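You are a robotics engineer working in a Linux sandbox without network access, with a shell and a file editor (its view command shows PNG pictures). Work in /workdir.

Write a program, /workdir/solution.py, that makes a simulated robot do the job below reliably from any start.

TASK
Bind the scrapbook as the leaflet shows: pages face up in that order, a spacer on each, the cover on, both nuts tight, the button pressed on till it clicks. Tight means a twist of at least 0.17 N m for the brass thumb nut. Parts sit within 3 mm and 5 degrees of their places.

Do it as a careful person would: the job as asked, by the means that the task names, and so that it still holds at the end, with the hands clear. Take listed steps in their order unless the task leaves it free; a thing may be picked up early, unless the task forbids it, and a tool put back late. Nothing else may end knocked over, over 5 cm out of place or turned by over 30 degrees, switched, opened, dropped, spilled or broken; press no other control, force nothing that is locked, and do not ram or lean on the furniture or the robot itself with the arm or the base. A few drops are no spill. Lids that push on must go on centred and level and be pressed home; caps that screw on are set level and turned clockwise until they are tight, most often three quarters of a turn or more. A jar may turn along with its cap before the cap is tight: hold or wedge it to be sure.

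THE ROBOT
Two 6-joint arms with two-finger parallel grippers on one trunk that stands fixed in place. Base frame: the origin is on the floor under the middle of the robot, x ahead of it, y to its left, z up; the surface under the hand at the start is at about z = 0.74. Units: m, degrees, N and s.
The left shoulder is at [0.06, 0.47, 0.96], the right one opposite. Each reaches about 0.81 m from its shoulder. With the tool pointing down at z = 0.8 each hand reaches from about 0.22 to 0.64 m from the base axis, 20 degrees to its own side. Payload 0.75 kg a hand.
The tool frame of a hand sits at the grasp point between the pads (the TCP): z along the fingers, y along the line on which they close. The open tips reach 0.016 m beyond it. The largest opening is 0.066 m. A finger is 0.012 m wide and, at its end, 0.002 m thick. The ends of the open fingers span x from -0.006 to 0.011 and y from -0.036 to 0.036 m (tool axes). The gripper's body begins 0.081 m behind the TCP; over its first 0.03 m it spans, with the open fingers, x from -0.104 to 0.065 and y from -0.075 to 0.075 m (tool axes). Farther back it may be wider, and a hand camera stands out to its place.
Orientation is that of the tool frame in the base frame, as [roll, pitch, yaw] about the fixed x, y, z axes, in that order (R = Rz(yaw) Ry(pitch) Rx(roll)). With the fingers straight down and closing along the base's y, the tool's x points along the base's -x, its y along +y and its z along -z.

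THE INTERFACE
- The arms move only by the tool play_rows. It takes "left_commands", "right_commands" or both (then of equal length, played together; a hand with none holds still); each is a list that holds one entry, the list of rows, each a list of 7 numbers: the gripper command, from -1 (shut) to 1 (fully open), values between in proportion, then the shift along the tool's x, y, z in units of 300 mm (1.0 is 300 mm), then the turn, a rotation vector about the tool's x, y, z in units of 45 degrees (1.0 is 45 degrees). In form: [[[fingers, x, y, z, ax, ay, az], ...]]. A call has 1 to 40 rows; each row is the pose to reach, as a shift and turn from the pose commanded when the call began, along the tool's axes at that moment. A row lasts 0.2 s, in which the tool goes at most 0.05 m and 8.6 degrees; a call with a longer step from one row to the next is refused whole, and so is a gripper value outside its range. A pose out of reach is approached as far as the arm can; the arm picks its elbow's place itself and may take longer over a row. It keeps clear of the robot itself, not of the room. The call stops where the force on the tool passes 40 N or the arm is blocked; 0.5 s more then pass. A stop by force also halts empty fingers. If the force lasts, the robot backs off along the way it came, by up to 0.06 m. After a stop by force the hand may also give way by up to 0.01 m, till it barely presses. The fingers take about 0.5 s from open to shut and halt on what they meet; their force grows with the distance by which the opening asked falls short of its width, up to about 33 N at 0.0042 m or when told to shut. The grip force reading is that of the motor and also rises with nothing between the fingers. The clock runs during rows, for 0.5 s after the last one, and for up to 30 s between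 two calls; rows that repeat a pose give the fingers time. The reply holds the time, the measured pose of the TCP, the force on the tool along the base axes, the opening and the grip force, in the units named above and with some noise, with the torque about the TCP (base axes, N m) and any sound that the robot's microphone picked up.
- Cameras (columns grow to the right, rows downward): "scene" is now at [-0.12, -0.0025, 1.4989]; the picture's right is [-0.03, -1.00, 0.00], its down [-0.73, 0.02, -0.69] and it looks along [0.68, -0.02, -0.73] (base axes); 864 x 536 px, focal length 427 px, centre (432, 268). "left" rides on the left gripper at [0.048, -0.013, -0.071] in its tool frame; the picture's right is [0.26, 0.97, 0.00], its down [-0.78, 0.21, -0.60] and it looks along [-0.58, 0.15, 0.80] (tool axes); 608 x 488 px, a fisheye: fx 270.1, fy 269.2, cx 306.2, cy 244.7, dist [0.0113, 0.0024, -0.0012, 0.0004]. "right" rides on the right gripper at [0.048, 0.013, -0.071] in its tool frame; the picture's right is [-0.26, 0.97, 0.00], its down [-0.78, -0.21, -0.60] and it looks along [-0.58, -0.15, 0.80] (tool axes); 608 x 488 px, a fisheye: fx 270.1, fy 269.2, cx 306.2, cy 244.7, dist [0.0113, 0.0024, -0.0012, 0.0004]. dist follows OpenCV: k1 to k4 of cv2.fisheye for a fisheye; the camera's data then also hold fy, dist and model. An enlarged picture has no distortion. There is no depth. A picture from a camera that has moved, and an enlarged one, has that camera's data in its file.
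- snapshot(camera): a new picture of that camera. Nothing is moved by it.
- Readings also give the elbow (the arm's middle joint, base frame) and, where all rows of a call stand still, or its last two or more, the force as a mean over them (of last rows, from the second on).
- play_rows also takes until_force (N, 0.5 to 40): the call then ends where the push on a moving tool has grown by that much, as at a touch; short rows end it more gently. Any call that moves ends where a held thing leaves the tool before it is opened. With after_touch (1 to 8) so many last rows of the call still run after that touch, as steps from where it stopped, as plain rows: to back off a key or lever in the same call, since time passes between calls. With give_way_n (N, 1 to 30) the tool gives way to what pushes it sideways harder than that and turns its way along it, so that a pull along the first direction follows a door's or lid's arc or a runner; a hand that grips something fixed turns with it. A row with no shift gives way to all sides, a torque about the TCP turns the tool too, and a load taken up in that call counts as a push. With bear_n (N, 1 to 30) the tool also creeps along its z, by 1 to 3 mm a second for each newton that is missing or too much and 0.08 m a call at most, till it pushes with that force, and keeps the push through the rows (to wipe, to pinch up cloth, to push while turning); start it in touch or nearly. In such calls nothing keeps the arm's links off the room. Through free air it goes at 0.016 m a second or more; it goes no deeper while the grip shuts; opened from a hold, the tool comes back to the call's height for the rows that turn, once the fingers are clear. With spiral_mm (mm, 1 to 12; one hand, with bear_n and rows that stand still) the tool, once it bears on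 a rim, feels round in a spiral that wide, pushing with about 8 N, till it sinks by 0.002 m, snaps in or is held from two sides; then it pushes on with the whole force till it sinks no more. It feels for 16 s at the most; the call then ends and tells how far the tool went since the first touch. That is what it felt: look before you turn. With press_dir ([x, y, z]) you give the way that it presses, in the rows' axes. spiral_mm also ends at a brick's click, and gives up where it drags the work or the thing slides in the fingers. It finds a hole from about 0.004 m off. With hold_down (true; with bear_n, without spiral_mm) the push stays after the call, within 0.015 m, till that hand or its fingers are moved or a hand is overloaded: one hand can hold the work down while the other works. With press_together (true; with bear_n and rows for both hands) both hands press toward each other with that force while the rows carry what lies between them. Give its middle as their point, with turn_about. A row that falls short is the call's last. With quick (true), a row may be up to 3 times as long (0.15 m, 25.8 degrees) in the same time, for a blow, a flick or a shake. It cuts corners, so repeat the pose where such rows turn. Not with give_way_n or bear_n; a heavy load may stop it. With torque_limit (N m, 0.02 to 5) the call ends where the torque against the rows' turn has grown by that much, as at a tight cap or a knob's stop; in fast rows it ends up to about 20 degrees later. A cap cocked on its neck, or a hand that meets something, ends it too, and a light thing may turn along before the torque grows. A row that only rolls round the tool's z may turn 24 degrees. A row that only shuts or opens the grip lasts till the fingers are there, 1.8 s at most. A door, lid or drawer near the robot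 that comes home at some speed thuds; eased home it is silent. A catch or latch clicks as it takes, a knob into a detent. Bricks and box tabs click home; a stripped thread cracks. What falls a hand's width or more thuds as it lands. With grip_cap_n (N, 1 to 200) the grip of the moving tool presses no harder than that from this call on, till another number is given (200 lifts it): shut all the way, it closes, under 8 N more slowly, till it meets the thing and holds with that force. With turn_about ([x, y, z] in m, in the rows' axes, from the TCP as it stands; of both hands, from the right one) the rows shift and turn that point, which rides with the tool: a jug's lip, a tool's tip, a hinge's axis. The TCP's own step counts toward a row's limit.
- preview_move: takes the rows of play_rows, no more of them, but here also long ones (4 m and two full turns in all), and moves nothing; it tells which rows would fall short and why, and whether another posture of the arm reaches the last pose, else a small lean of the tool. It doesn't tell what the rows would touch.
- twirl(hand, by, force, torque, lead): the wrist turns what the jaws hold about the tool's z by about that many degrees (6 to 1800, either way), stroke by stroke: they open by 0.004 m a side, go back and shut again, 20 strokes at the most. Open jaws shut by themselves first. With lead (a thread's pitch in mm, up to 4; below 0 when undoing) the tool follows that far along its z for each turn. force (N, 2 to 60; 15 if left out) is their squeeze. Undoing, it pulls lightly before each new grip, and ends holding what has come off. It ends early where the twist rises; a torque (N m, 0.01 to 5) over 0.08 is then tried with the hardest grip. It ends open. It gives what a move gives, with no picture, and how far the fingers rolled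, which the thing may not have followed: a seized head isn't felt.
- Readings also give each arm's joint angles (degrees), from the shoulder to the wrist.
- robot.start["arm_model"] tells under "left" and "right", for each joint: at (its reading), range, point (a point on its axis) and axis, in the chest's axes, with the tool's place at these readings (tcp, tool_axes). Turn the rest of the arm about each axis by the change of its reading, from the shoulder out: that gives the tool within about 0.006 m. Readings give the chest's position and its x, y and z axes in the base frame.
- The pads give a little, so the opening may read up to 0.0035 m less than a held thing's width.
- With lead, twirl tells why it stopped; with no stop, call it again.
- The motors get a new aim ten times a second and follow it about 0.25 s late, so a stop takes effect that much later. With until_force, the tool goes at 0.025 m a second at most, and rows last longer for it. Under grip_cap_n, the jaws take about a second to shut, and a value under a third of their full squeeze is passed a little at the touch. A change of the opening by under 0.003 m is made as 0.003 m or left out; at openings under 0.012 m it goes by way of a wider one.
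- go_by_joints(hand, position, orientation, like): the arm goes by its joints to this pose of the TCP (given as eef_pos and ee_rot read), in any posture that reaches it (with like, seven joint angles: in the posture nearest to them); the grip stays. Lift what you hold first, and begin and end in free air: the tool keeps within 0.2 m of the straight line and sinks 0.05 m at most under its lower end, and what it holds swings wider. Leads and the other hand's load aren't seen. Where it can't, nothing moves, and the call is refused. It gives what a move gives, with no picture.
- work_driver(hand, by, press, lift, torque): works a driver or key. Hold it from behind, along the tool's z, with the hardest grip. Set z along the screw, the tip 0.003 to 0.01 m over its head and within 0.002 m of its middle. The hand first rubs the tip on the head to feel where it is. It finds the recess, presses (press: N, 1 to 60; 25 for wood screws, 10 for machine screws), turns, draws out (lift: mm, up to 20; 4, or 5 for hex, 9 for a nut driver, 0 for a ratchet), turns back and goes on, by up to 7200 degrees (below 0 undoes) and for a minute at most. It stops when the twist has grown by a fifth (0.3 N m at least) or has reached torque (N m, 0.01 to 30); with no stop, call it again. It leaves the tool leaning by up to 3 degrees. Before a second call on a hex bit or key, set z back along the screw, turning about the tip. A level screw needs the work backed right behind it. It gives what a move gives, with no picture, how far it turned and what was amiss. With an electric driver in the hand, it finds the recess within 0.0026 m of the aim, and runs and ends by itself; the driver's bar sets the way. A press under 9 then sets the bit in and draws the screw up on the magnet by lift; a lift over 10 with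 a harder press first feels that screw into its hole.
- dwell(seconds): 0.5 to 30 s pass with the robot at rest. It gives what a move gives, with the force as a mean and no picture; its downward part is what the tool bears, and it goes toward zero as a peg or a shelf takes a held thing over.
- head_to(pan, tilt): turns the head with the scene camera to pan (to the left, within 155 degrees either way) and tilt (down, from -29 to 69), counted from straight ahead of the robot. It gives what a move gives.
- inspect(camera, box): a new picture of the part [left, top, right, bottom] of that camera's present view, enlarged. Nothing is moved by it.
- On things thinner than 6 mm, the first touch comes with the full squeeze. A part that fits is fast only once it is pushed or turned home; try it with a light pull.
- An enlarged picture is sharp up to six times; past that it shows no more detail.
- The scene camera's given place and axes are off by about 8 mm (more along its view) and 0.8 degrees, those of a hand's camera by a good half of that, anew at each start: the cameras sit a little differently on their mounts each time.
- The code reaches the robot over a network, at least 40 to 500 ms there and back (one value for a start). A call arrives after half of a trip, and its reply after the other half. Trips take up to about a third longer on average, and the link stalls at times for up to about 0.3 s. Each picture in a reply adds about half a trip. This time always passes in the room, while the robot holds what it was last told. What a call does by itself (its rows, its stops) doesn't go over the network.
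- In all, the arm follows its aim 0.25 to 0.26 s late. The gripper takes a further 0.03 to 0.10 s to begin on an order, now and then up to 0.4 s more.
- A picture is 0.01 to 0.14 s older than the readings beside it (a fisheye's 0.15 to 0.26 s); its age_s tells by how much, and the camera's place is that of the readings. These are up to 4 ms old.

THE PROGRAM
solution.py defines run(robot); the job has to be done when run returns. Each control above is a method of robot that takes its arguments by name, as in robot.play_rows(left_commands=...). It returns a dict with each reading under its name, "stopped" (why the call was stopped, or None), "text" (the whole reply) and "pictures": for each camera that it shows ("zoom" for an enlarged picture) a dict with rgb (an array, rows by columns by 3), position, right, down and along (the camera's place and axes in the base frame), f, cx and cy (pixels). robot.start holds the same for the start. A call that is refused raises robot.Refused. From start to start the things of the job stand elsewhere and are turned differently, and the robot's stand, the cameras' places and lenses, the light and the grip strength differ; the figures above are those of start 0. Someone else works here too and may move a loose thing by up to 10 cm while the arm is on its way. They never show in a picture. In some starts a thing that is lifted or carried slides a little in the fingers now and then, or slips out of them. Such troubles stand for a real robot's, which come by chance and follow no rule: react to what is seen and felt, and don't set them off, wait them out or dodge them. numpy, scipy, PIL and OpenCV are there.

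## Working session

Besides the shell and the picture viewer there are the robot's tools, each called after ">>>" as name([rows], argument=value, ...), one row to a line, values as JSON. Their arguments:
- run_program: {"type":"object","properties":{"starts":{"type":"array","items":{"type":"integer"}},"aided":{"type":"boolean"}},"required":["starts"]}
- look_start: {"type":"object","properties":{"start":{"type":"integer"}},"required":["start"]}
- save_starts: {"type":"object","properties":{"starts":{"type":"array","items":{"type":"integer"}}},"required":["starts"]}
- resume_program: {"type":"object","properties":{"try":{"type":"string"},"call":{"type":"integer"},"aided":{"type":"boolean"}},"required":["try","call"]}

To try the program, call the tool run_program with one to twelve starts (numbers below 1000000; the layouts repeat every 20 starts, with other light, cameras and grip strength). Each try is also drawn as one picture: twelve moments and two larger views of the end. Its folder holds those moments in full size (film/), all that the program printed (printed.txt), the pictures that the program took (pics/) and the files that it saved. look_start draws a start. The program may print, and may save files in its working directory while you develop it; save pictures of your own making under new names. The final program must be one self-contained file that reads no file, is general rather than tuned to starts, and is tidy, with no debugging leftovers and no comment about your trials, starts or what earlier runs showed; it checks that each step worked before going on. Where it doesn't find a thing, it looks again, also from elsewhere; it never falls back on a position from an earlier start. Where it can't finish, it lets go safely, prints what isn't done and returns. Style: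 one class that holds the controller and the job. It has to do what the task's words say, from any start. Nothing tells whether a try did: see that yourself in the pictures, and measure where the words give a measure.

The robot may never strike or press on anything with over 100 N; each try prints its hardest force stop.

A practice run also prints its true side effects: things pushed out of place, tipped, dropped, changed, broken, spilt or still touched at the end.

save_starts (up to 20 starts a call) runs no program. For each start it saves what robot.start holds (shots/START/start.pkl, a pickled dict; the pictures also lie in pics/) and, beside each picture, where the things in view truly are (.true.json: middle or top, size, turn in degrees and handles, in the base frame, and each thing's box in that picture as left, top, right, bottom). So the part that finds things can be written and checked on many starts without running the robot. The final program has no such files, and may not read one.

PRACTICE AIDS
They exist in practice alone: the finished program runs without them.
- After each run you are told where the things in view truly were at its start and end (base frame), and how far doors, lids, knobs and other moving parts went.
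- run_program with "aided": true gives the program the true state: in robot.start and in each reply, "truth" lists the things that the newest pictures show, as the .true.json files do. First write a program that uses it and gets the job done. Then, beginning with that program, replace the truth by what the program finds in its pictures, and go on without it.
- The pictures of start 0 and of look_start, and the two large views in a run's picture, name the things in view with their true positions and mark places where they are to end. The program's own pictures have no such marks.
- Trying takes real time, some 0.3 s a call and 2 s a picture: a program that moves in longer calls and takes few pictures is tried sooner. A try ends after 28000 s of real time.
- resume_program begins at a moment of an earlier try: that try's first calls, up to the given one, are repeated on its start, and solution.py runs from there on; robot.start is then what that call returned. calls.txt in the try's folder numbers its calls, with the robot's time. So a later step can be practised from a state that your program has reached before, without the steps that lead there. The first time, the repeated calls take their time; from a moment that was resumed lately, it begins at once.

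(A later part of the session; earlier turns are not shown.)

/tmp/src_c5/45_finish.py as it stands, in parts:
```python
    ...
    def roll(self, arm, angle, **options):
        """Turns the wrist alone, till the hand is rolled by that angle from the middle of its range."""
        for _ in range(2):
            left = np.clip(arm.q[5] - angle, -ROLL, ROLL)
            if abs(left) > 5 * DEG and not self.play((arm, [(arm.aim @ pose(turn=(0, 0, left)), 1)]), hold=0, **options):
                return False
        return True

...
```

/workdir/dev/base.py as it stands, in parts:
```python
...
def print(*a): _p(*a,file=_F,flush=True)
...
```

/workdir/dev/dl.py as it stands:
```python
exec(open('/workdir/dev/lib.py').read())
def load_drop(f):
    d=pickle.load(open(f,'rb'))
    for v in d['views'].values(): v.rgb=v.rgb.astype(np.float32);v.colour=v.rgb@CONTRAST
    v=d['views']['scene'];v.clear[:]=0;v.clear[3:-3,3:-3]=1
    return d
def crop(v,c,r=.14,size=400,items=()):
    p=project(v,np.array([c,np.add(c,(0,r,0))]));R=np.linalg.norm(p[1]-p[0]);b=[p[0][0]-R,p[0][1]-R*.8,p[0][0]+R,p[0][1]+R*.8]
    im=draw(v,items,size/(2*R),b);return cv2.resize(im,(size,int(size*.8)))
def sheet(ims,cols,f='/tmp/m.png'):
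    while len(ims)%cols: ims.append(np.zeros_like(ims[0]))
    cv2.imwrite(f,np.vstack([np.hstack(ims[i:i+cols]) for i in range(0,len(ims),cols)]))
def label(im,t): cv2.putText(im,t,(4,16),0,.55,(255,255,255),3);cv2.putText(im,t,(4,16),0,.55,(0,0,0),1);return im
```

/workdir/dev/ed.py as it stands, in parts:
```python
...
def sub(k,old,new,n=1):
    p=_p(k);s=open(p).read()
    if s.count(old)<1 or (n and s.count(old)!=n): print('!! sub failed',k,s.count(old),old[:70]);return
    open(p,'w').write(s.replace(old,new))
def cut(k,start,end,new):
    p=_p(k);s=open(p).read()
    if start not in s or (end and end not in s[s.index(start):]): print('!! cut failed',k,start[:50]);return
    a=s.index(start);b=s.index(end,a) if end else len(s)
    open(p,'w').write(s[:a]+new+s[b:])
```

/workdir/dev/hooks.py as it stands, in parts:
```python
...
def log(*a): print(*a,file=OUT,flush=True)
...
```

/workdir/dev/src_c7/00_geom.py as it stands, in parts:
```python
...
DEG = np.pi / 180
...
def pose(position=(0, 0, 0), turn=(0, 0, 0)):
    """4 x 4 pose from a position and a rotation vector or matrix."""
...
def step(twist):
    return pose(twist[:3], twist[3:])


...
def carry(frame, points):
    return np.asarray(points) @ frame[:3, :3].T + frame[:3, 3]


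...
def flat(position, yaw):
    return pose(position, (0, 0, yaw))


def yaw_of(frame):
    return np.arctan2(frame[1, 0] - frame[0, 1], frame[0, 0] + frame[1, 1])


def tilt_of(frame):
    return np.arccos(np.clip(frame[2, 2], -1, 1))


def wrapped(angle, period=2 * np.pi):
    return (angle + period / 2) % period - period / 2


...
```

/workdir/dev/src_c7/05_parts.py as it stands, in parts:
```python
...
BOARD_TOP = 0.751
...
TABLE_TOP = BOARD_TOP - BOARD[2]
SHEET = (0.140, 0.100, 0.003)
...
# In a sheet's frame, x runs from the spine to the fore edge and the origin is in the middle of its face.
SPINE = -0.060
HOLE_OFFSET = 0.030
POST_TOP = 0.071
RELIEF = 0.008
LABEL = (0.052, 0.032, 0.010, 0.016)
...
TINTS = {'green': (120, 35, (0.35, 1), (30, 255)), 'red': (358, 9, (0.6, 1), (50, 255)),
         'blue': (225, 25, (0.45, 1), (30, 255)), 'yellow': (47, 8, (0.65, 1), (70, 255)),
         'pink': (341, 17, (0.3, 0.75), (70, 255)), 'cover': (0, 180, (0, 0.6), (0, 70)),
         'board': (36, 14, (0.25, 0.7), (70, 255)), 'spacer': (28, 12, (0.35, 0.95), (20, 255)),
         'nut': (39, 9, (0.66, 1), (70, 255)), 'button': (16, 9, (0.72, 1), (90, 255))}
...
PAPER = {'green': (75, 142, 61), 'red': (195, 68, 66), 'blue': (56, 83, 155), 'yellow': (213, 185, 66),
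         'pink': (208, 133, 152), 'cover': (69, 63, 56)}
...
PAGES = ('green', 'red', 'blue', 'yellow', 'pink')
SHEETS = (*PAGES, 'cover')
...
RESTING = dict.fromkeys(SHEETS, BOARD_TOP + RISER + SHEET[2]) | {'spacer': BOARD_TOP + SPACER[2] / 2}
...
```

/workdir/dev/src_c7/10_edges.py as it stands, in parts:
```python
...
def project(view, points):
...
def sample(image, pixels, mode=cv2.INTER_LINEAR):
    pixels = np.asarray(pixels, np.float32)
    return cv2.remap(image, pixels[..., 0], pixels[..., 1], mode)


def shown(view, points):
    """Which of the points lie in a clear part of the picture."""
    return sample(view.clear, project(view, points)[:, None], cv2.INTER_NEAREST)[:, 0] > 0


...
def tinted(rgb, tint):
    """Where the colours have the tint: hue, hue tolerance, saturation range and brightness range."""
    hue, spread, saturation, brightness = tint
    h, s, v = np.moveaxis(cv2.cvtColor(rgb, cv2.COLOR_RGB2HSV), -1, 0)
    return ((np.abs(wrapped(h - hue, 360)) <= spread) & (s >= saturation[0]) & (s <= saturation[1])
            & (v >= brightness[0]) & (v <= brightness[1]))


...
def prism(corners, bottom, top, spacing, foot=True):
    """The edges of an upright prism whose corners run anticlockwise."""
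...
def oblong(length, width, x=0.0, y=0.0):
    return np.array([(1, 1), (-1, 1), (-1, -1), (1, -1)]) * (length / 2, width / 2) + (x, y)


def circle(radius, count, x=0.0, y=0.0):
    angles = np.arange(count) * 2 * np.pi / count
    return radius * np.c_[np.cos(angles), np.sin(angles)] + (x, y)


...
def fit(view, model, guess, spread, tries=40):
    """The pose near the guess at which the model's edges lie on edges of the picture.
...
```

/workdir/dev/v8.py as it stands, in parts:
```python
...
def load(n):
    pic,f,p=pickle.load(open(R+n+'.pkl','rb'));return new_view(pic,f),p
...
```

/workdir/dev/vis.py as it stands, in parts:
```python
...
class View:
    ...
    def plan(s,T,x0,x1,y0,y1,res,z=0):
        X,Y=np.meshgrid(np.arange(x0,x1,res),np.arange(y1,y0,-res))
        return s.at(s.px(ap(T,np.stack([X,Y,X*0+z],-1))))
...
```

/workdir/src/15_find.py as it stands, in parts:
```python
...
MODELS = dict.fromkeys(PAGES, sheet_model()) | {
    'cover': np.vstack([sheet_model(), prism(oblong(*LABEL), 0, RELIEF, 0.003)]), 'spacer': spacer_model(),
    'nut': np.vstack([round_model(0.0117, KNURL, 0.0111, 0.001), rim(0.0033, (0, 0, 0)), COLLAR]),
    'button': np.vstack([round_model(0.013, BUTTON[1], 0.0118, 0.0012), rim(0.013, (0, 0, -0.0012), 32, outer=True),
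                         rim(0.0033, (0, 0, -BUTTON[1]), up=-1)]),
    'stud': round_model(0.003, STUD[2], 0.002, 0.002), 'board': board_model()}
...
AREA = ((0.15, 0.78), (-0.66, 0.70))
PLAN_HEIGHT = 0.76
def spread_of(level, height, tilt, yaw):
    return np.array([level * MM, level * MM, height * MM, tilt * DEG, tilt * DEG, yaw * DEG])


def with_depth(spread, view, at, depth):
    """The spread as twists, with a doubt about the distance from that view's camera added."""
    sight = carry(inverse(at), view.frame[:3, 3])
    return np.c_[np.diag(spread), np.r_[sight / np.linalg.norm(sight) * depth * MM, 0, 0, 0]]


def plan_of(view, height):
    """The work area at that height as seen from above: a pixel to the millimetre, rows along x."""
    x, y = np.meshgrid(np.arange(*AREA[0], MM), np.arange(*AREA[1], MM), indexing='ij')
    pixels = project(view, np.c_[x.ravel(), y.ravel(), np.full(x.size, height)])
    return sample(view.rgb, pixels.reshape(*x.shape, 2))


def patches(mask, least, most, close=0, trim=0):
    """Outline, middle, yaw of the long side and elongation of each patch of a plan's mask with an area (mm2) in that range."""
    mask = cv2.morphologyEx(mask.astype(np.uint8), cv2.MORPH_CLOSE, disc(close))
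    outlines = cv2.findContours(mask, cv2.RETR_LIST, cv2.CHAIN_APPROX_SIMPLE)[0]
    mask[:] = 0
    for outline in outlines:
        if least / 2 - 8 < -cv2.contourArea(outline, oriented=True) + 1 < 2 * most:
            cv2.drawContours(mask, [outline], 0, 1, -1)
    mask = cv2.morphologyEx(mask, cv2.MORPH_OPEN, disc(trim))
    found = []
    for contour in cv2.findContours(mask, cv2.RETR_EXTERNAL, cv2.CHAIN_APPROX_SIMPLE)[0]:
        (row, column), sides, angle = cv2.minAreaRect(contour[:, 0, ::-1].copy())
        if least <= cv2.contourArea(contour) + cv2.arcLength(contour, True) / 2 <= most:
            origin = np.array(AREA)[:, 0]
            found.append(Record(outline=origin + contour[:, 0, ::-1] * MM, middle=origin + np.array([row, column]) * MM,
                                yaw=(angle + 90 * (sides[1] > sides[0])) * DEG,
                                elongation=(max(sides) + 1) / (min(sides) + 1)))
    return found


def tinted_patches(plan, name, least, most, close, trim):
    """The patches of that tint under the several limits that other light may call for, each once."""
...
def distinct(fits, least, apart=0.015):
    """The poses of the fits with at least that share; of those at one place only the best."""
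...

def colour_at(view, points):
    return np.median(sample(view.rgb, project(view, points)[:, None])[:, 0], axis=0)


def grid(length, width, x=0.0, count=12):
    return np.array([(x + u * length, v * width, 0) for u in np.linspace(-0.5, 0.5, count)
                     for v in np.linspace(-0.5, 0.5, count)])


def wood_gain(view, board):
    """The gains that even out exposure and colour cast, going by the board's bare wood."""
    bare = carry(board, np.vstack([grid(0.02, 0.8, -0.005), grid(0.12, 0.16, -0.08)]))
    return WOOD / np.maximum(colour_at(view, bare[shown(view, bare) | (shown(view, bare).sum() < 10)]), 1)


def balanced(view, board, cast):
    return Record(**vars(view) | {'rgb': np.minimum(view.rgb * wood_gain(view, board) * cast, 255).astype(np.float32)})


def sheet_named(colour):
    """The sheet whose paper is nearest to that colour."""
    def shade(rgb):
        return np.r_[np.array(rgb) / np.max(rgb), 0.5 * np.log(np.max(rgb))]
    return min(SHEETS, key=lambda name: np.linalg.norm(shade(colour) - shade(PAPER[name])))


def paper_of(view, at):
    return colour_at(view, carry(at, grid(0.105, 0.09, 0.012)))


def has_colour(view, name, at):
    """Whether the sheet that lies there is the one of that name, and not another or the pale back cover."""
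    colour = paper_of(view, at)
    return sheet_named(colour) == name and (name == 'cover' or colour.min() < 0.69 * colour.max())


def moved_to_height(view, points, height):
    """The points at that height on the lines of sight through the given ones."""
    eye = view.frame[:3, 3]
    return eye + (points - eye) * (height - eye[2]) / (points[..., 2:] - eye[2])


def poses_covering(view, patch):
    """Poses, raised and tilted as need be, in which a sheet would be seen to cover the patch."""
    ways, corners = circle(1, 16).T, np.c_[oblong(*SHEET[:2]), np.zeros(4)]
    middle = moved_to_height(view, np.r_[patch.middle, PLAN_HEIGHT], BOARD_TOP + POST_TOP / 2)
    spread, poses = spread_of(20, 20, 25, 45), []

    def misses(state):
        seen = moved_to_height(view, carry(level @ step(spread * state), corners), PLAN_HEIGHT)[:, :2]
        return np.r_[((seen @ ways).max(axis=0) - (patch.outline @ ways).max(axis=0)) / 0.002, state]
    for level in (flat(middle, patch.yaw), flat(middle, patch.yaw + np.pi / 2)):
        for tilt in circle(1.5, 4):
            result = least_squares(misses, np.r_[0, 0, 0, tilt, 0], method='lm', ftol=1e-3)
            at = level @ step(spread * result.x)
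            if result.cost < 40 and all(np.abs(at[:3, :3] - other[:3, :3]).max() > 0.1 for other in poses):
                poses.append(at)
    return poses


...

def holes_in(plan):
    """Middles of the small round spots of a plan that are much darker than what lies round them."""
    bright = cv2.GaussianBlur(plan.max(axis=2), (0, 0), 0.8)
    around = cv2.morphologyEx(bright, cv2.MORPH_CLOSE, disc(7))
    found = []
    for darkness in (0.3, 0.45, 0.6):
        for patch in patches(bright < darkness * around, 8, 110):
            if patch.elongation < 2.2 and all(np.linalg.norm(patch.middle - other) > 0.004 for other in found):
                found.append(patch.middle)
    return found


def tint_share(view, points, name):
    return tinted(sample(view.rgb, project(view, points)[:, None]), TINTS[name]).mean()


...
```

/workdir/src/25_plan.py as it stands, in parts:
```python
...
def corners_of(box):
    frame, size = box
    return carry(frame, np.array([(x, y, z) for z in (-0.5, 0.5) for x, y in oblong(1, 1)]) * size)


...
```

View /tmp/m.png

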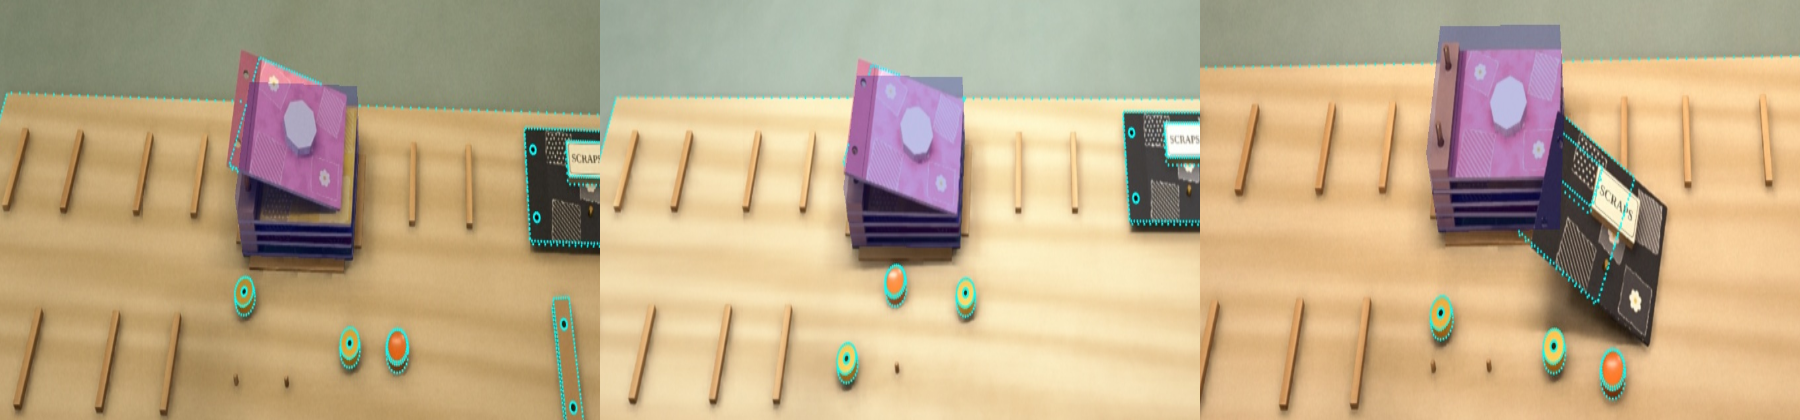

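```bash
cd /workdir; cat dev/ed.py; cp -r src dev/src_c8; PYTHONPATH=dev python3 - <<'E'
from ed import *
cut('15','def sheet_named(colour):','def paper_of','''def shade(rgb):
    """A colour's hue and saturation, with a little of its brightness."""
    brightness = np.max(rgb, axis=-1, keepdims=True) + 1e-3
    return np.concatenate([rgb / brightness, 0.5 * np.log(brightness)], axis=-1)


def sheet_named(colour):
    """The sheet whose paper is nearest to that colour."""
    return min(SHEETS, key=lambda name: np.linalg.norm(shade(colour) - shade(PAPER[name])))


''')
cut('15','def poses_covering(view, patch):','def holes_in','''def framing(view, at):
    """The share of a sheet's outline along which the colour of its paper ends."""
    paper = shade(paper_of(view, at))
    outline = prism(oblong(*SHEET[:2]), 0, 0, 0.004, foot=False)
    inner, outer = (np.linalg.norm(shade(colours_at(view, carry(at, outline[:, :3] + margin * outline[:, 6:9]))) - paper, axis=1)
                    for margin in (-0.0015, 0.0045))
    return np.mean((outer > inner + 0.08) & (inner < 0.3))


def poses_covering(view, patch):
    """Poses, raised and tilted in several ways, in which a sheet would be seen to cover the patch."""
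    ways, corners = circle(1, 16).T, np.c_[oblong(*SHEET[:2]), np.zeros(4)]
    middle = moved_to_height(view, np.r_[patch.middle, PLAN_HEIGHT], BOARD_TOP + POST_TOP / 2)
    spread, results = spread_of(20, 20, 8, 30), []

    def misses(state, start):
        seen = moved_to_height(view, carry(start @ step(spread * state), corners), PLAN_HEIGHT)[:, :2]
        return np.r_[np.arcsinh(((seen @ ways).max(axis=0) - (patch.outline @ ways).max(axis=0)) / 0.003), state]
    for yaw in (patch.yaw, patch.yaw + np.pi / 2):
        for tilt in np.vstack([(0, 0), circle(20, 6), circle(42, 10)]) * DEG:
            start = pose(middle, (*tilt, 0)) @ flat((0, 0, 0), yaw)
            result = least_squares(misses, np.zeros(6), method='lm', ftol=1e-2, args=(start,))
            results.append((result.cost, start @ step(spread * result.x)))
    poses = []
    for _, at in sorted(results, key=lambda result: result[0]):
        if all(np.abs(np.abs(at[:3, :2].T @ other[:3, :2]) - np.eye(2)).max() > 0.15 or at[:3, 2] @ other[:3, 2] < 0.98 for other in poses):
            poses.append(at)
    return poses[:8]


def fit_sheet(view, name, patch):
    """A sheet on that patch. It lies flat on its risers unless a slanting pose fits much better."""
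    def best(guesses, spread, tries):
        fits = [fit(view, MODELS[name], at, spread(at), tries) for guess in guesses for at in (guess, guess @ flat((0, 0, 0), np.pi))]
        for found in fits:
            possible = tilt_of(found.at) < 65 * DEG and corners_of((found.at, SHEET))[:, 2].min() > TABLE_TOP - 0.01
            found.share = possible * (found.share + framing(view, found.at)) / 2
        return max(fits, key=lambda found: found.share)

    def loosely(at):
        return with_depth(spread_of(2, 2, 6, 3), view, at, 15)
    level = best([flat((*patch.middle, RESTING[name]), patch.yaw)], lambda at: spread_of(4, 2, 1.5, 3), 40)
    if level.share > 0.85:
        return level
    slanting = best(poses_covering(view, patch), loosely, 100)
    return max(level, slanting, best([slanting.at], loosely, 100), key=lambda found: found.share + 0.05 * (found is level))


def find_sheets(view, plan):
    fits = [fit_sheet(view, name, patch) for name in SHEETS for patch in tinted_patches(plan, name, 4000, 24000, 3, 6)]
    poses = distinct(fits, 0.55, apart=0.04)
    return {name: [at for at in poses if has_colour(view, name, at)] for name in SHEETS}


''')
sub('15','''def colour_at(view, points):
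    return np.median(sample(view.rgb, project(view, points)[:, None])[:, 0], axis=0)
''','''def colours_at(view, points):
    return sample(view.rgb, project(view, points)[:, None])[:, 0]
''')
sub('15','np.maximum(colour_at(view, bare[shown(view, bare) | (shown(view, bare).sum() < 10)]), 1)','np.maximum(np.median(colours_at(view, bare[shown(view, bare) | (shown(view, bare).sum() < 10)]), axis=0), 1)')
sub('15','return colour_at(view, carry(at, grid(0.105, 0.09, 0.012)))','return np.median(colours_at(view, carry(at, grid(0.105, 0.09, 0.012))), axis=0)')
sub('15','tinted(sample(view.rgb, project(view, points)[:, None]), TINTS[name]).mean()','tinted(colours_at(view, points)[None], TINTS[name]).mean()')
E
cat > dev/v21.py <<'E'
"""sheets only, on drop pictures against the truth"""
exec(open('/workdir/dev/dl.py').read())
from multiprocessing import Pool
def kind_of(n):
    for k in PAGES:
        if k in n: return k
    return 'cover' if 'front cover' in n else None
def one(f):
    d=load_drop(f);k=d['kind']
    if k not in SHEETS: return None
    v=balanced(d['views']['scene'],d['board'],1);t0=time.process_time();plan=plan_of(v,PLAN_HEIGHT)
    fits=[fit_sheet(v,k,p) for p in tinted_patches(plan,k,4000,24000,3,6)];out='%s %-6s %4.1fs '%(f[14:-4],k,time.process_time()-t0)
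    t=[x for x in d['truth'] if kind_of(x['name'])==k][0];tb=([x['centre'] for x in d['truth'] if 'board' in x['name']]+[d['board'][:3,3]])[0];off=np.r_[d['board'][:2,3]-tb[:2],0]
    fits=sorted([x for x in fits if has_colour(v,k,x.at)],key=lambda x:-x.share)
    if not fits: return out+'NONE',label(crop(v,np.array(t['centre']),.12,300),f[14:-4]+k),None
    at=fits[0].at;e=(carry(at,(0,0,.0025))-off-t['centre'])*1e3;ye=wrapped(yaw_of(at)-t['yaw']*DEG)/DEG
    bad=np.abs(e[[0,2]]).max()>7 or abs(e[1])>16 or abs(tilt_of(at)/DEG-t['tilt'])>6 or abs(ye)>15
    out+='%s e%s tilt %.0f/%d y%.0f fr %.2f'%('BAD' if bad else '   ',e.round().astype(int),tilt_of(at)/DEG,t['tilt'],ye,framing(v,at))+' '+' '.join('%.2f'%x.share for x in fits)
    return out,label(crop(v,at[:3,3],.12,300,[(MODELS[k],at)]),f[14:-4]+k) if bad else None,(f,at)
if __name__=='__main__':
    F=[f for f in sorted(glob.glob('runs/036_start*/drop*.pkl')) if not sys.argv[1:] or any(a in f for a in sys.argv[1:])];I=[];A=[]
    for r in Pool(2).imap(one,F):
        if r: print(r[0],flush=True);I+=[r[1]]*(r[1] is not None);A.append(r[2])
    pickle.dump(A,open('/tmp/sheets.pkl','wb'))
    if I: sheet(I[:30],min(6,len(I)))
E
time python3 dev/v21.py
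```

```text
"""usage in a script: from ed import *; sub('15',old,new); cut('40',start,end,new)"""
import glob
def _p(k): return glob.glob(f'/workdir/src/{k}*.py')[0] if len(k)==2 else k
def sub(k,old,new,n=1):
    p=_p(k);s=open(p).read()
    if s.count(old)<1 or (n and s.count(old)!=n): print('!! sub failed',k,s.count(old),old[:70]);return
    open(p,'w').write(s.replace(old,new))
def cut(k,start,end,new):
    p=_p(k);s=open(p).read()
    if start not in s or (end and end not in s[s.index(start):]): print('!! cut failed',k,start[:50]);return
    a=s.index(start);b=s.index(end,a) if end else len(s)
    open(p,'w').write(s[:a]+new+s[b:])
85/drop492 blue    0.6s     e[ 2 14 -6] tilt 6/7 y1 fr 0.88 0.90
85/drop535 yellow  1.1s     e[1 0 3] tilt 0/0 y1 fr 0.99 0.99 0.34
85/drop557 pink    0.9s NONE
85/drop651 yellow  0.9s     e[2 1 0] tilt 9/10 y0 fr 0.99 0.96 0.72
85/drop732 cover   1.0s     e[0 0 1] tilt 11/11 y1 fr 0.85 0.87
86/drop379 red     0.9s     e[2 0 1] tilt 0/0 y-1 fr 0.95 0.96 0.60
86/drop401 blue    0.2s BAD e[-3 -2  1] tilt 0/0 y180 fr 0.94 0.87
86/drop467 yellow  0.8s BAD e[ 12   4 -13] tilt 2/4 y-1 fr 0.93 0.92 0.77
86/drop489 pink    0.7s     e[-1 -1  3] tilt 28/28 y1 fr 0.92 0.96
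86/drop540 cover   1.0s     e[-1  0  1] tilt 6/6 y-1 fr 0.96 0.95 0.64
86/drop563 red     0.8s     e[3 0 1] tilt 0/0 y-1 fr 0.93 0.94 0.73
86/drop585 blue    0.2s     e[2 0 0] tilt 2/2 y-0 fr 0.89 0.90
86/drop645 cover   1.6s     e[-1  0  1] tilt 15/15 y-1 fr 0.97 0.94 0.75
88/drop400 blue    0.9s BAD e[ 21 -12  -6] tilt 3/3 y-0 fr 0.79 0.83
88/drop424 yellow  0.8s BAD e[ 16   5 -17] tilt 3/2 y-1 fr 0.95 0.92 0.78
88/drop445 pink    0.9s BAD e[ 14 -15   1] tilt 7/7 y-1 fr 0.79 0.87
88/drop491 cover   0.7s     e[-4  2  4] tilt 0/0 y-1 fr 0.94 0.93 0.01
88/drop512 blue    1.4s BAD e[ 15 -15   1] tilt 36/36 y-1 fr 0.67 0.83 0.46
88/drop574 cover   1.3s     e[-5  3  4] tilt 0/0 y-1 fr 0.93 0.92 0.37 0.02
91/drop442 blue    0.2s     e[-2 -1 -1] tilt 2/2 y0 fr 0.80 0.88
91/drop489 yellow  1.5s     e[-1  0  2] tilt 11/11 y-1 fr 0.96 0.93 0.72
91/drop573 cover   0.2s     e[-2 -1  3] tilt 0/0 y1 fr 0.94 0.92
91/drop635 yellow  0.8s BAD e[ 16   6 -18] tilt 2/0 y-1 fr 0.93 0.91 0.69
91/drop684 pink    0.8s     e[-1  0  0] tilt 3/4 y0 fr 0.78 0.81
91/drop709 cover   1.0s     e[-1 -1  1] tilt 16/16 y-0 fr 0.96 0.95
95/drop567 blue    0.2s BAD e[4 0 2] tilt 0/0 y-180 fr 0.88 0.86
95/drop632 yellow  0.8s     e[5 1 2] tilt 0/0 y1 fr 1.00 0.94 0.68
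95/drop654 pink    0.8s     e[4 0 2] tilt 27/28 y0 fr 0.92 0.95
95/drop698 cover   2.4s     e[6 0 0] tilt 16/16 y1 fr 0.67 0.79 0.44 0.34
95/drop722 blue    0.2s BAD e[3 0 2] tilt 0/0 y-179 fr 0.92 0.87
95/drop744 yellow  0.9s     e[3 1 3] tilt 37/37 y-0 fr 1.00 1.00
95/drop807 cover   1.7s     e[5 0 1] tilt 23/23 y2 fr 0.80 0.86 0.86
99/drop382 blue    0.8s BAD e[ 36 -11 -25] tilt 44/48 y98 fr 0.88 0.91
99/drop425 yellow  2.2s     e[-2  0  2] tilt 13/13 y-0 fr 0.99 0.98 0.77 0.73
99/drop447 pink    0.8s     e[0 0 2] tilt 37/37 y0 fr 0.99 0.97
99/drop522 cover   3.3s BAD e[-17  18  15] tilt 33/24 y89 fr 0.50 0.51 0.51 0.50 0.39
real	0m20.562s
user	0m37.011s
sys	0m1.334s
```

View /tmp/m.png

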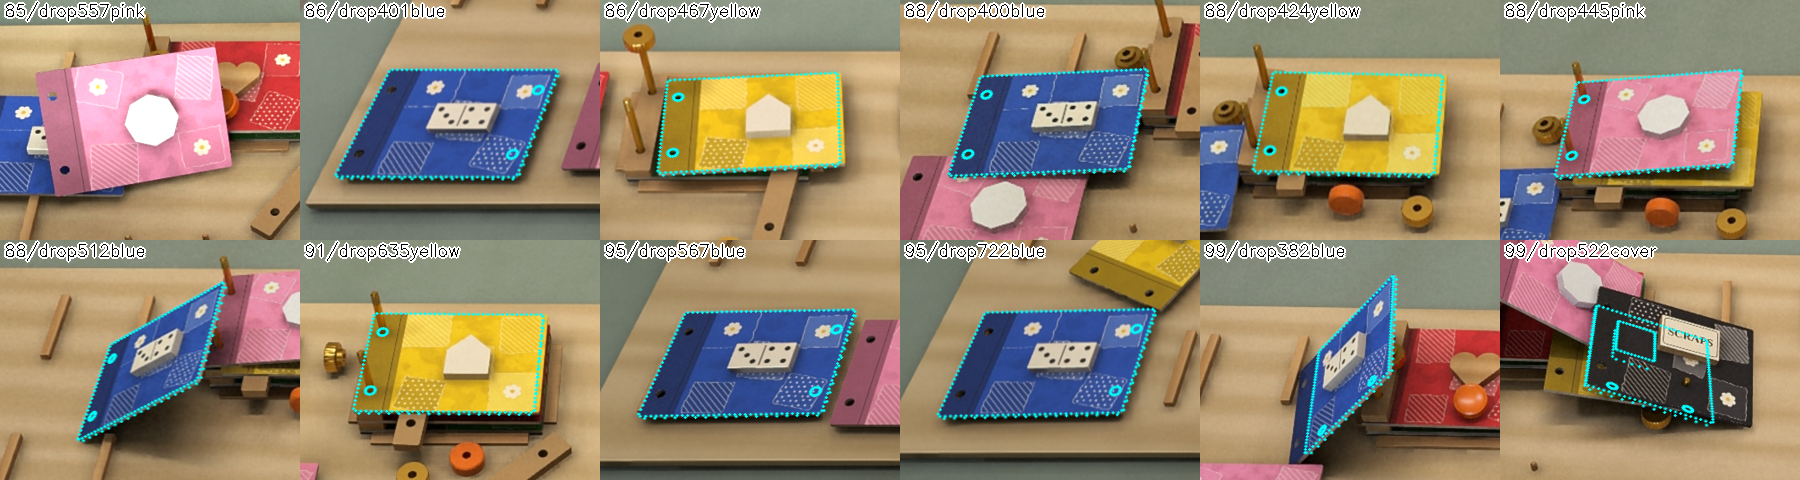

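```bash
cd /workdir; cat > /tmp/t.py <<'E'
exec(open('/workdir/dev/dl.py').read())
A=[a for a in pickle.load(open('/tmp/sheets.pkl','rb')) if a]
for f,at in A:
    if not any(s in f for s in('85/drop535','86/drop379','86/drop585','86/drop489','86/drop540','95/drop744')): continue
    d=load_drop(f);v=balanced(d['views']['scene'],d['board'],1)
    xs=np.arange(-.069,-.03,.002)
    print(d['kind'],[int(np.median(colours_at(v,carry(at,np.array([(x,y,0) for y in np.linspace(-.02,.02,9)]))).max(axis=1))) for x in xs],paper_of(v,at))
I=[]
for f in('runs/036_start99/drop522.pkl','runs/036_start99/drop382.pkl','runs/036_start85/drop557.pkl'):
    d=load_drop(f);v=balanced(d['views']['scene'],d['board'],1);k=d['kind'];plan=plan_of(v,PLAN_HEIGHT)
    im=np.ascontiguousarray(plan[...,::-1].astype(np.uint8));P=tinted_patches(plan,k,4000,24000,3,6)
    for i,p in enumerate(P): cv2.polylines(im,[np.rint((p.outline-np.array(AREA)[:,0])[:,::-1]*1e3).astype(np.int32)],True,[(0,255,0),(255,255,0),(0,0,255),(255,0,255)][i%4],1)
    c=np.rint((P[0].middle-np.array(AREA)[:,0])*1e3).astype(int);I.append(cv2.resize(im[c[0]-130:c[0]+130,c[1]-130:c[1]+130][::-1,::-1],(520,520)))
    for p in P: x=fit_sheet(v,k,p);print(k,x.share,paper_of(v,x.at),sheet_named(paper_of(v,x.at)),tilt_of(x.at)/DEG)
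sheet(I,3)
E
python3 /tmp/t.py
```

```text
yellow [160, 161, 160, 160, 160, 161, 161, 160, 161, 160, 156, 151, 159, 190, 239, 238, 238, 239, 237, 240] [234.55 196.12  50.74]
red [128, 133, 133, 134, 135, 135, 136, 136, 135, 135, 128, 127, 134, 166, 201, 203, 207, 205, 205, 204] [203.28  63.    57.82]
pink [161, 165, 165, 165, 164, 166, 166, 166, 166, 165, 159, 155, 163, 200, 245, 245, 244, 246, 245, 245] [234.18 142.53 166.57]
cover [52, 48, 47, 47, 47, 47, 46, 47, 47, 46, 46, 45, 46, 47, 50, 52, 51, 51, 51, 51] [72.15 67.35 65.07]
blue [100, 113, 113, 113, 113, 114, 113, 114, 115, 114, 109, 108, 115, 145, 175, 176, 178, 177, 179, 180] [ 59.2   90.97 172.52]
yellow [142, 134, 137, 136, 138, 139, 141, 143, 144, 145, 138, 139, 148, 184, 218, 222, 222, 222, 222, 221] [221.67 185.23  54.71]
cover 0.39055555555555554 [50.07 39.89 27.3 ] cover 43.76380466043782
cover 0.5063492063492063 [61.84 55.64 47.76] cover 35.422427538925206
cover 0.5079365079365079 [47.26 42.35 40.3 ] cover 33.369090346044516
cover 0.4979166666666667 [51.87 44.85 40.76] cover 12.815904886323159
blue 0.905952380952381 [ 73.96  94.42 159.37] blue 43.74149859193768
pink 0.950735294117647 [255.   179.43 212.57] pink 50.15182177969742
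```

View /tmp/m.png

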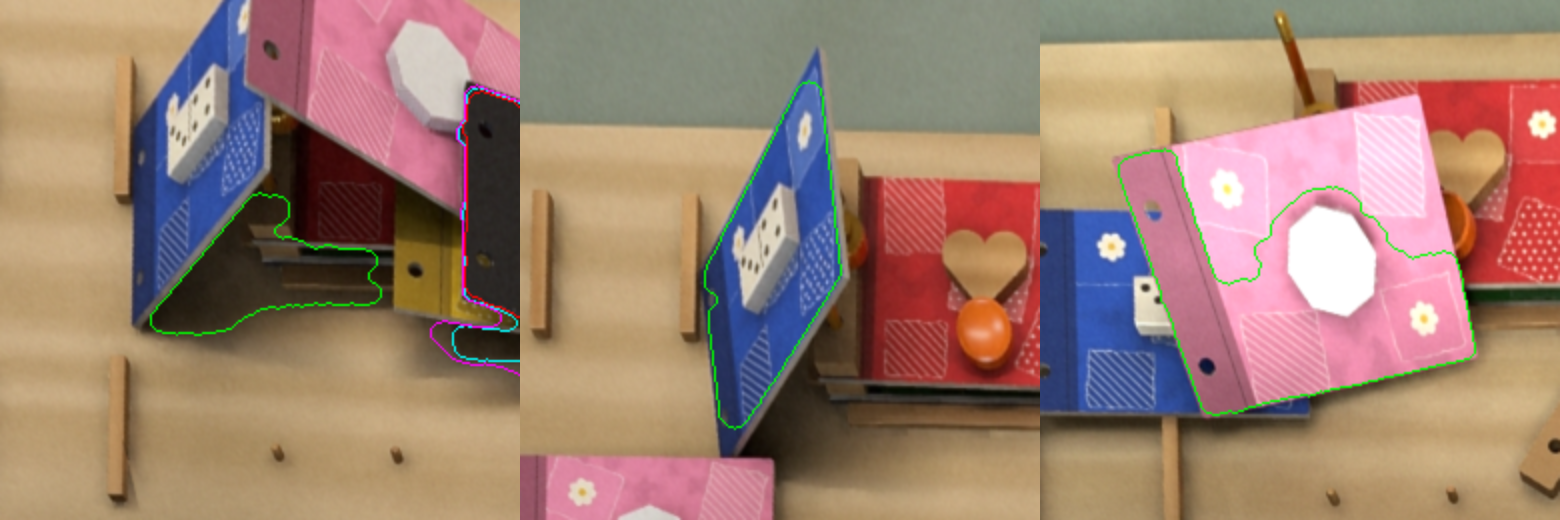

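```bash
cd /workdir; PYTHONPATH=dev python3 - <<'E'
from ed import *
sub('05','''SPINE = -0.060
''','''SPINE = -0.060
# Up to there, a page's paper is darker by that much.
HINGE, HINGE_SHADE = -0.043, 0.66
''')
sub('15','cv2.findContours(mask, cv2.RETR_EXTERNAL, cv2.CHAIN_APPROX_SIMPLE)','cv2.findContours(mask, cv2.RETR_EXTERNAL, cv2.CHAIN_APPROX_NONE)')
sub('15',"colour.min() < 0.69 * colour.max())","colour.min() < 0.69 * colour.max() or colour[0] > 1.3 * colour[1])")
cut('15','def framing(view, at):','def holes_in','''def framing(view, name, at):
    """The share of a sheet's outline along which the colour of its paper ends."""
    outline = prism(oblong(*SHEET[:2]), 0, 0, 0.004, foot=False)
    paper = shade(paper_of(view, at) * np.where(outline[:, :1] < HINGE, HINGE_SHADE if name in PAGES else 1, 1))
    inner, outer = (np.linalg.norm(shade(colours_at(view, carry(at, outline[:, :3] + margin * outline[:, 6:9]))) - paper, axis=1)
                    for margin in (-0.002, 0.0045))
    return np.mean(np.clip((outer - inner) / 0.1, 0, 1) * np.clip(1.5 - inner / 0.2, 0, 1))


def poses_covering(view, patch):
    """Poses, raised and tilted in several ways, in which a sheet would be seen to have the patch's outline."""
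    corners, outline = np.c_[oblong(*SHEET[:2]), np.zeros(4)], patch.outline[::len(patch.outline) // 50]
    middle = moved_to_height(view, np.r_[patch.middle, PLAN_HEIGHT], BOARD_TOP + POST_TOP / 2)
    spread, results = spread_of(15, 15, 6, 20), []

    def misses(state, start):
        seen = moved_to_height(view, carry(start @ step(spread * state), corners), PLAN_HEIGHT)[:, :2]
        sides = np.roll(seen, -1, axis=0) - seen
        normals = sides[:, ::-1] * (1, -1) / np.linalg.norm(sides, axis=1)[:, None]
        return np.r_[np.arctan(((outline[:, None] - seen) * normals).sum(axis=2).max(axis=1) / 0.004), state]
    for yaw in (patch.yaw, patch.yaw + np.pi / 2):
        for tilt in np.vstack([(0, 0), circle(20, 6), circle(42, 10)]) * DEG:
            start = pose(middle, (*tilt, 0)) @ flat((0, 0, 0), yaw)
            result = least_squares(misses, np.zeros(6), method='lm', ftol=1e-3, args=(start,))
            results.append((result.cost, start @ step(spread * result.x)))
    poses = []
    for _, at in sorted(results, key=lambda result: result[0]):
        if all(min(at[:3, 2] @ other[:3, 2], abs(at[:3, 0] @ other[:3, 0])) < 0.98 for other in poses):
            poses.append(at)
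    return poses[:8]


def fit_sheet(view, name, patch):
    """A sheet on that patch. It lies flat on its risers unless a clearly different pose fits better."""
    def best(guesses, spread, tries):
        fits = [fit(view, MODELS[name], at, spread(at), tries) for guess in guesses for at in (guess, guess @ flat((0, 0, 0), np.pi))]
        for found in fits:
            possible = tilt_of(found.at) < 65 * DEG and corners_of((found.at, SHEET))[:, 2].min() > TABLE_TOP - 0.01
            found.share = possible * (found.share + framing(view, name, found.at)) / 2
        return max(fits, key=lambda found: found.share)

    def loosely(at):
        return with_depth(spread_of(2, 2, 6, 3), view, at, 15)
    level = best([flat((*patch.middle, RESTING[name]), patch.yaw)], lambda at: spread_of(4, 2, 1.5, 3), 40)
    free = level if level.share > 0.85 else best([level.at, *poses_covering(view, patch)], loosely, 100)
    free = max(free, best([free.at], loosely, 100), key=lambda found: found.share)
    same = np.abs(corners_of((free.at, SHEET)) - corners_of((level.at, SHEET))).max() < 0.008
    return free if free.share > level.share + (0.1 if same else 0.01) else level


def find_sheets(view, plan):
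    fits = [fit_sheet(view, name, patch) for name in SHEETS for patch in tinted_patches(plan, name, 4000, 24000, 3, 6)]
    poses = distinct(fits, 0.55, apart=0.04)
    return {name: [at for at in poses if has_colour(view, name, at)] for name in SHEETS}


''')
E
sed -i 's/framing(v,at)/framing(v,k,at)/' dev/v21.py; time python3 dev/v21.py
```

```text
85/drop492 blue    0.5s     e[ 2 14 -6] tilt 6/7 y1 fr 0.91 0.92
85/drop535 yellow  1.1s     e[1 0 3] tilt 0/0 y1 fr 0.96 0.97 0.97
85/drop557 pink    0.9s     e[ 0  3 -1] tilt 48/50 y-1 fr 0.83 0.90
85/drop651 yellow  1.1s     e[0 0 3] tilt 10/10 y1 fr 0.94 0.95 0.93
85/drop732 cover   1.3s BAD e[-1  0  1] tilt 12/11 y-179 fr 0.89 0.77
86/drop379 red     1.0s     e[2 0 1] tilt 0/0 y-1 fr 0.92 0.94 0.74
86/drop401 blue    0.5s     e[-3 -1  1] tilt 0/0 y-0 fr 0.92 0.90
86/drop467 yellow  1.0s     e[-1 -1  3] tilt 4/4 y-0 fr 0.96 0.98 0.98
86/drop489 pink    1.1s     e[-1 -1  3] tilt 28/28 y1 fr 1.00 0.99
86/drop540 cover   2.0s BAD e[-1  0  1] tilt 6/6 y179 fr 0.92 0.82 0.82
86/drop563 red     1.3s     e[3 0 1] tilt 0/0 y-1 fr 0.91 0.93 0.77
86/drop585 blue    0.4s     e[2 0 0] tilt 2/2 y-0 fr 0.91 0.91
86/drop645 cover   2.0s BAD e[-2  0  2] tilt 15/15 y178 fr 0.91 0.81 0.80
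88/drop400 blue    0.3s BAD e[ 21 -12  -6] tilt 3/3 y-0 fr 0.88 0.87
88/drop424 yellow  1.1s     e[-1 -1  2] tilt 2/2 y-0 fr 0.94 0.94 0.94
88/drop445 pink    1.0s BAD e[ 14 -15   1] tilt 7/7 y-1 fr 0.91 0.93
88/drop491 cover   1.5s     e[-4  2  4] tilt 0/0 y-1 fr 0.75 0.84 0.08
88/drop512 blue    1.7s BAD e[ 14 -15   2] tilt 36/36 y-1 fr 0.65 0.82 0.82
88/drop574 cover   2.4s BAD e[-5  3  4] tilt 1/0 y179 fr 0.91 0.80 0.44 0.16
91/drop442 blue    0.3s     e[-2 -1 -1] tilt 2/2 y0 fr 0.91 0.94
91/drop489 yellow  1.6s     e[-1  0  2] tilt 11/11 y-1 fr 0.96 0.93 0.93
91/drop573 cover   1.2s     e[-2 -1  3] tilt 0/0 y1 fr 0.73 0.82
91/drop635 yellow  1.0s     e[0 0 2] tilt 1/0 y-0 fr 0.91 0.92 0.92
91/drop684 pink    0.9s     e[-1  0  0] tilt 3/4 y0 fr 0.78 0.81
91/drop709 cover   1.0s     e[-1 -1  1] tilt 16/16 y-0 fr 0.79 0.87
95/drop567 blue    0.3s     e[4 0 1] tilt 0/0 y0 fr 0.91 0.91
95/drop632 yellow  1.0s     e[2 0 4] tilt 0/0 y1 fr 0.96 0.93 0.92
95/drop654 pink    0.9s     e[4 0 3] tilt 28/28 y0 fr 1.00 0.99
95/drop698 cover   3.1s BAD e[6 0 0] tilt 16/16 y-179 fr 0.80 0.75 0.73 0.70
95/drop722 blue    0.2s     e[4 0 1] tilt 0/0 y1 fr 0.93 0.93
95/drop744 yellow  1.1s     e[3 0 4] tilt 37/37 y-0 fr 0.95 0.98
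95/drop807 cover   1.8s BAD e[5 0 1] tilt 23/23 y-178 fr 0.84 0.77 0.35
99/drop382 blue    0.9s     e[  3 -14   0] tilt 48/48 y-1 fr 0.62 0.79
99/drop425 yellow  2.7s     e[-2  0  2] tilt 13/13 y-0 fr 0.92 0.95 0.95 0.54
99/drop447 pink    1.0s     e[-1 -1  3] tilt 37/37 y0 fr 0.99 0.97
99/drop522 cover   3.8s BAD e[-4  0  4] tilt 24/24 y179 fr 0.80 0.78 0.77 0.61 0.32
real	0m25.480s
user	0m46.288s
sys	0m1.046s
```

```bash
cd /workdir; PYTHONPATH=dev python3 - <<'E'
from ed import *
cut('15','def framing(view, name, at):','def poses_covering','''def framing(view, name, at):
    """The share of a sheet's outline along which the colour of its paper ends."""
    outline = prism(oblong(*SHEET[:2]), 0, 0, 0.004, foot=False)
    darker = np.where(outline[:, :1] < HINGE, HINGE_SHADE if name in PAGES else 1, 1)
    colours = [colours_at(view, carry(at, outline[:, :3] + margin * outline[:, 6:9])) / darker for margin in (-0.002, 0.0045)]
    inner, outer = np.linalg.norm(shade(np.array(colours)) - shade(np.median(colours[0], axis=0)), axis=2)
    return np.mean(np.clip((outer - inner) / 0.1, 0, 1) * np.clip(1.5 - inner / 0.2, 0, 1))


''')
E
time python3 dev/v21.py | awk '{print}' | grep -E "BAD|cover|NONE"; cat dev/v1.py
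```

```text
85/drop732 cover   1.0s     e[0 0 1] tilt 11/11 y1 fr 0.94 0.92
86/drop540 cover   1.3s     e[-1  0  1] tilt 6/6 y-1 fr 0.93 0.94 0.94
86/drop645 cover   1.8s     e[-1  0  1] tilt 15/15 y-1 fr 0.93 0.93 0.92
88/drop400 blue    0.3s BAD e[ 21 -12  -6] tilt 3/3 y-0 fr 0.93 0.89
88/drop445 pink    1.1s BAD e[ 14 -15   1] tilt 7/7 y-1 fr 0.92 0.93
88/drop491 cover   0.6s     e[-4  2  4] tilt 0/0 y-1 fr 0.96 0.94 0.09
88/drop512 blue    1.7s BAD e[ 14 -15   2] tilt 36/36 y-1 fr 0.80 0.89 0.89
88/drop574 cover   1.5s     e[-5  3  4] tilt 0/0 y-1 fr 0.95 0.93 0.49 0.16
91/drop573 cover   0.3s     e[-2 -1  3] tilt 0/0 y1 fr 0.96 0.93
91/drop709 cover   1.0s     e[-1 -1  1] tilt 16/16 y-0 fr 0.95 0.95
95/drop698 cover   2.7s     e[6 0 0] tilt 16/16 y1 fr 0.92 0.92 0.92 0.92
95/drop807 cover   1.8s     e[5 0 1] tilt 23/23 y2 fr 0.81 0.87 0.33
99/drop522 cover   3.6s     e[-3  0  3] tilt 24/24 y-1 fr 0.87 0.91 0.91 0.91 0.31
exec(open('dev/lib.py').read())
def mosaic(pics):
    f=pics[0]['f'];ox=[-p['cx'] for p in pics];oy=[-p['cy'] for p in pics];x0,y0=min(ox),min(oy)
    W=int(max(o-x0+p['rgb'].shape[1] for o,p in zip(ox,pics)))+1;H=int(max(o-y0+p['rgb'].shape[0] for o,p in zip(oy,pics)))+1
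    c=np.zeros((H,W,3),np.uint8)
    for p,a,b in zip(pics,ox,oy):
        a,b=round(a-x0),round(b-y0);c[b:b+p['rgb'].shape[0],a:a+p['rgb'].shape[1]]=p['rgb']
    return new_view(dict(pics[0],cx=-x0,cy=-y0),camera_pose(pics[0]),c)
def survey(L):
    v=mosaic([L[1]['pic'],L[2]['pic']]);b=find_board(v)
    lev=flat((*b[:2,3],BOARD_TOP),yaw_of(b));v.frame=lev@inverse(b)@v.frame
    return balanced(v,lev,1.0),lev
if __name__=='__main__':
  o=[]
  for s in map(int,sys.argv[1:]):
    d=pickle.load(open(f'runs/014_start{s}/log.pkl','rb'));L=d['log'];tr=L[0]['truth'];t0=time.time()
    v,lev=survey(L);tb=truth_of(d['start']['truth'],'board')[0];G=flat((*tb['centre'][:2],BOARD_TOP),0)@inverse(lev);v.frame=G@v.frame;lev=G@lev
    P=find_parts(v,lev);items=[(MODELS['board'],lev)];print(s,end=' ')
    er=[]
    for n in SHEETS:
        at=(P[n] or [None])[0]
        if at is None: print('  no',n);continue
        t=truth_of(tr,'front cover' if n=='cover' else n)[0];items.append((MODELS[n],at));er.append([*(at[:2,3]-t['centre'][:2])*1e3,(at[2,3]-.761)*1e3,wrapped(yaw_of(at)-t['yaw']*DEG)/DEG,tilt_of(at)/DEG])
    print('  sheets mean',np.mean(er,0),'max',np.abs(er).max(0),end='')
    for n,ats,tn in (('spacer',P['spacer'],'spacer'),('nut',P['nut'],'nut'),('button',P['button'],'button')):
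        T=truth_of(tr,tn);print('  ',n,len(ats),len(T),end=' ')
        for at in ats:
            t=min(T,key=lambda t:np.linalg.norm(at[:3,3]-t['centre']));items.append((MODELS[n],at));e=(at[:3,3]-t['centre'])*1e3-(0,0,{'nut':7,'button':5,'spacer':0}[n]);(np.abs(e).max()>1.3 or t['tilt']%180) and print(np.round(e,1),round(tilt_of(at)/DEG),t['tilt'],end='; ')
    print('  t',round(time.time()-t0,1));o.append(draw(v,items,1.5,(220,60,1450,440)))
  mont(o[:4],1)
real	0m23.168s
user	0m41.870s
sys	0m0.904s
```

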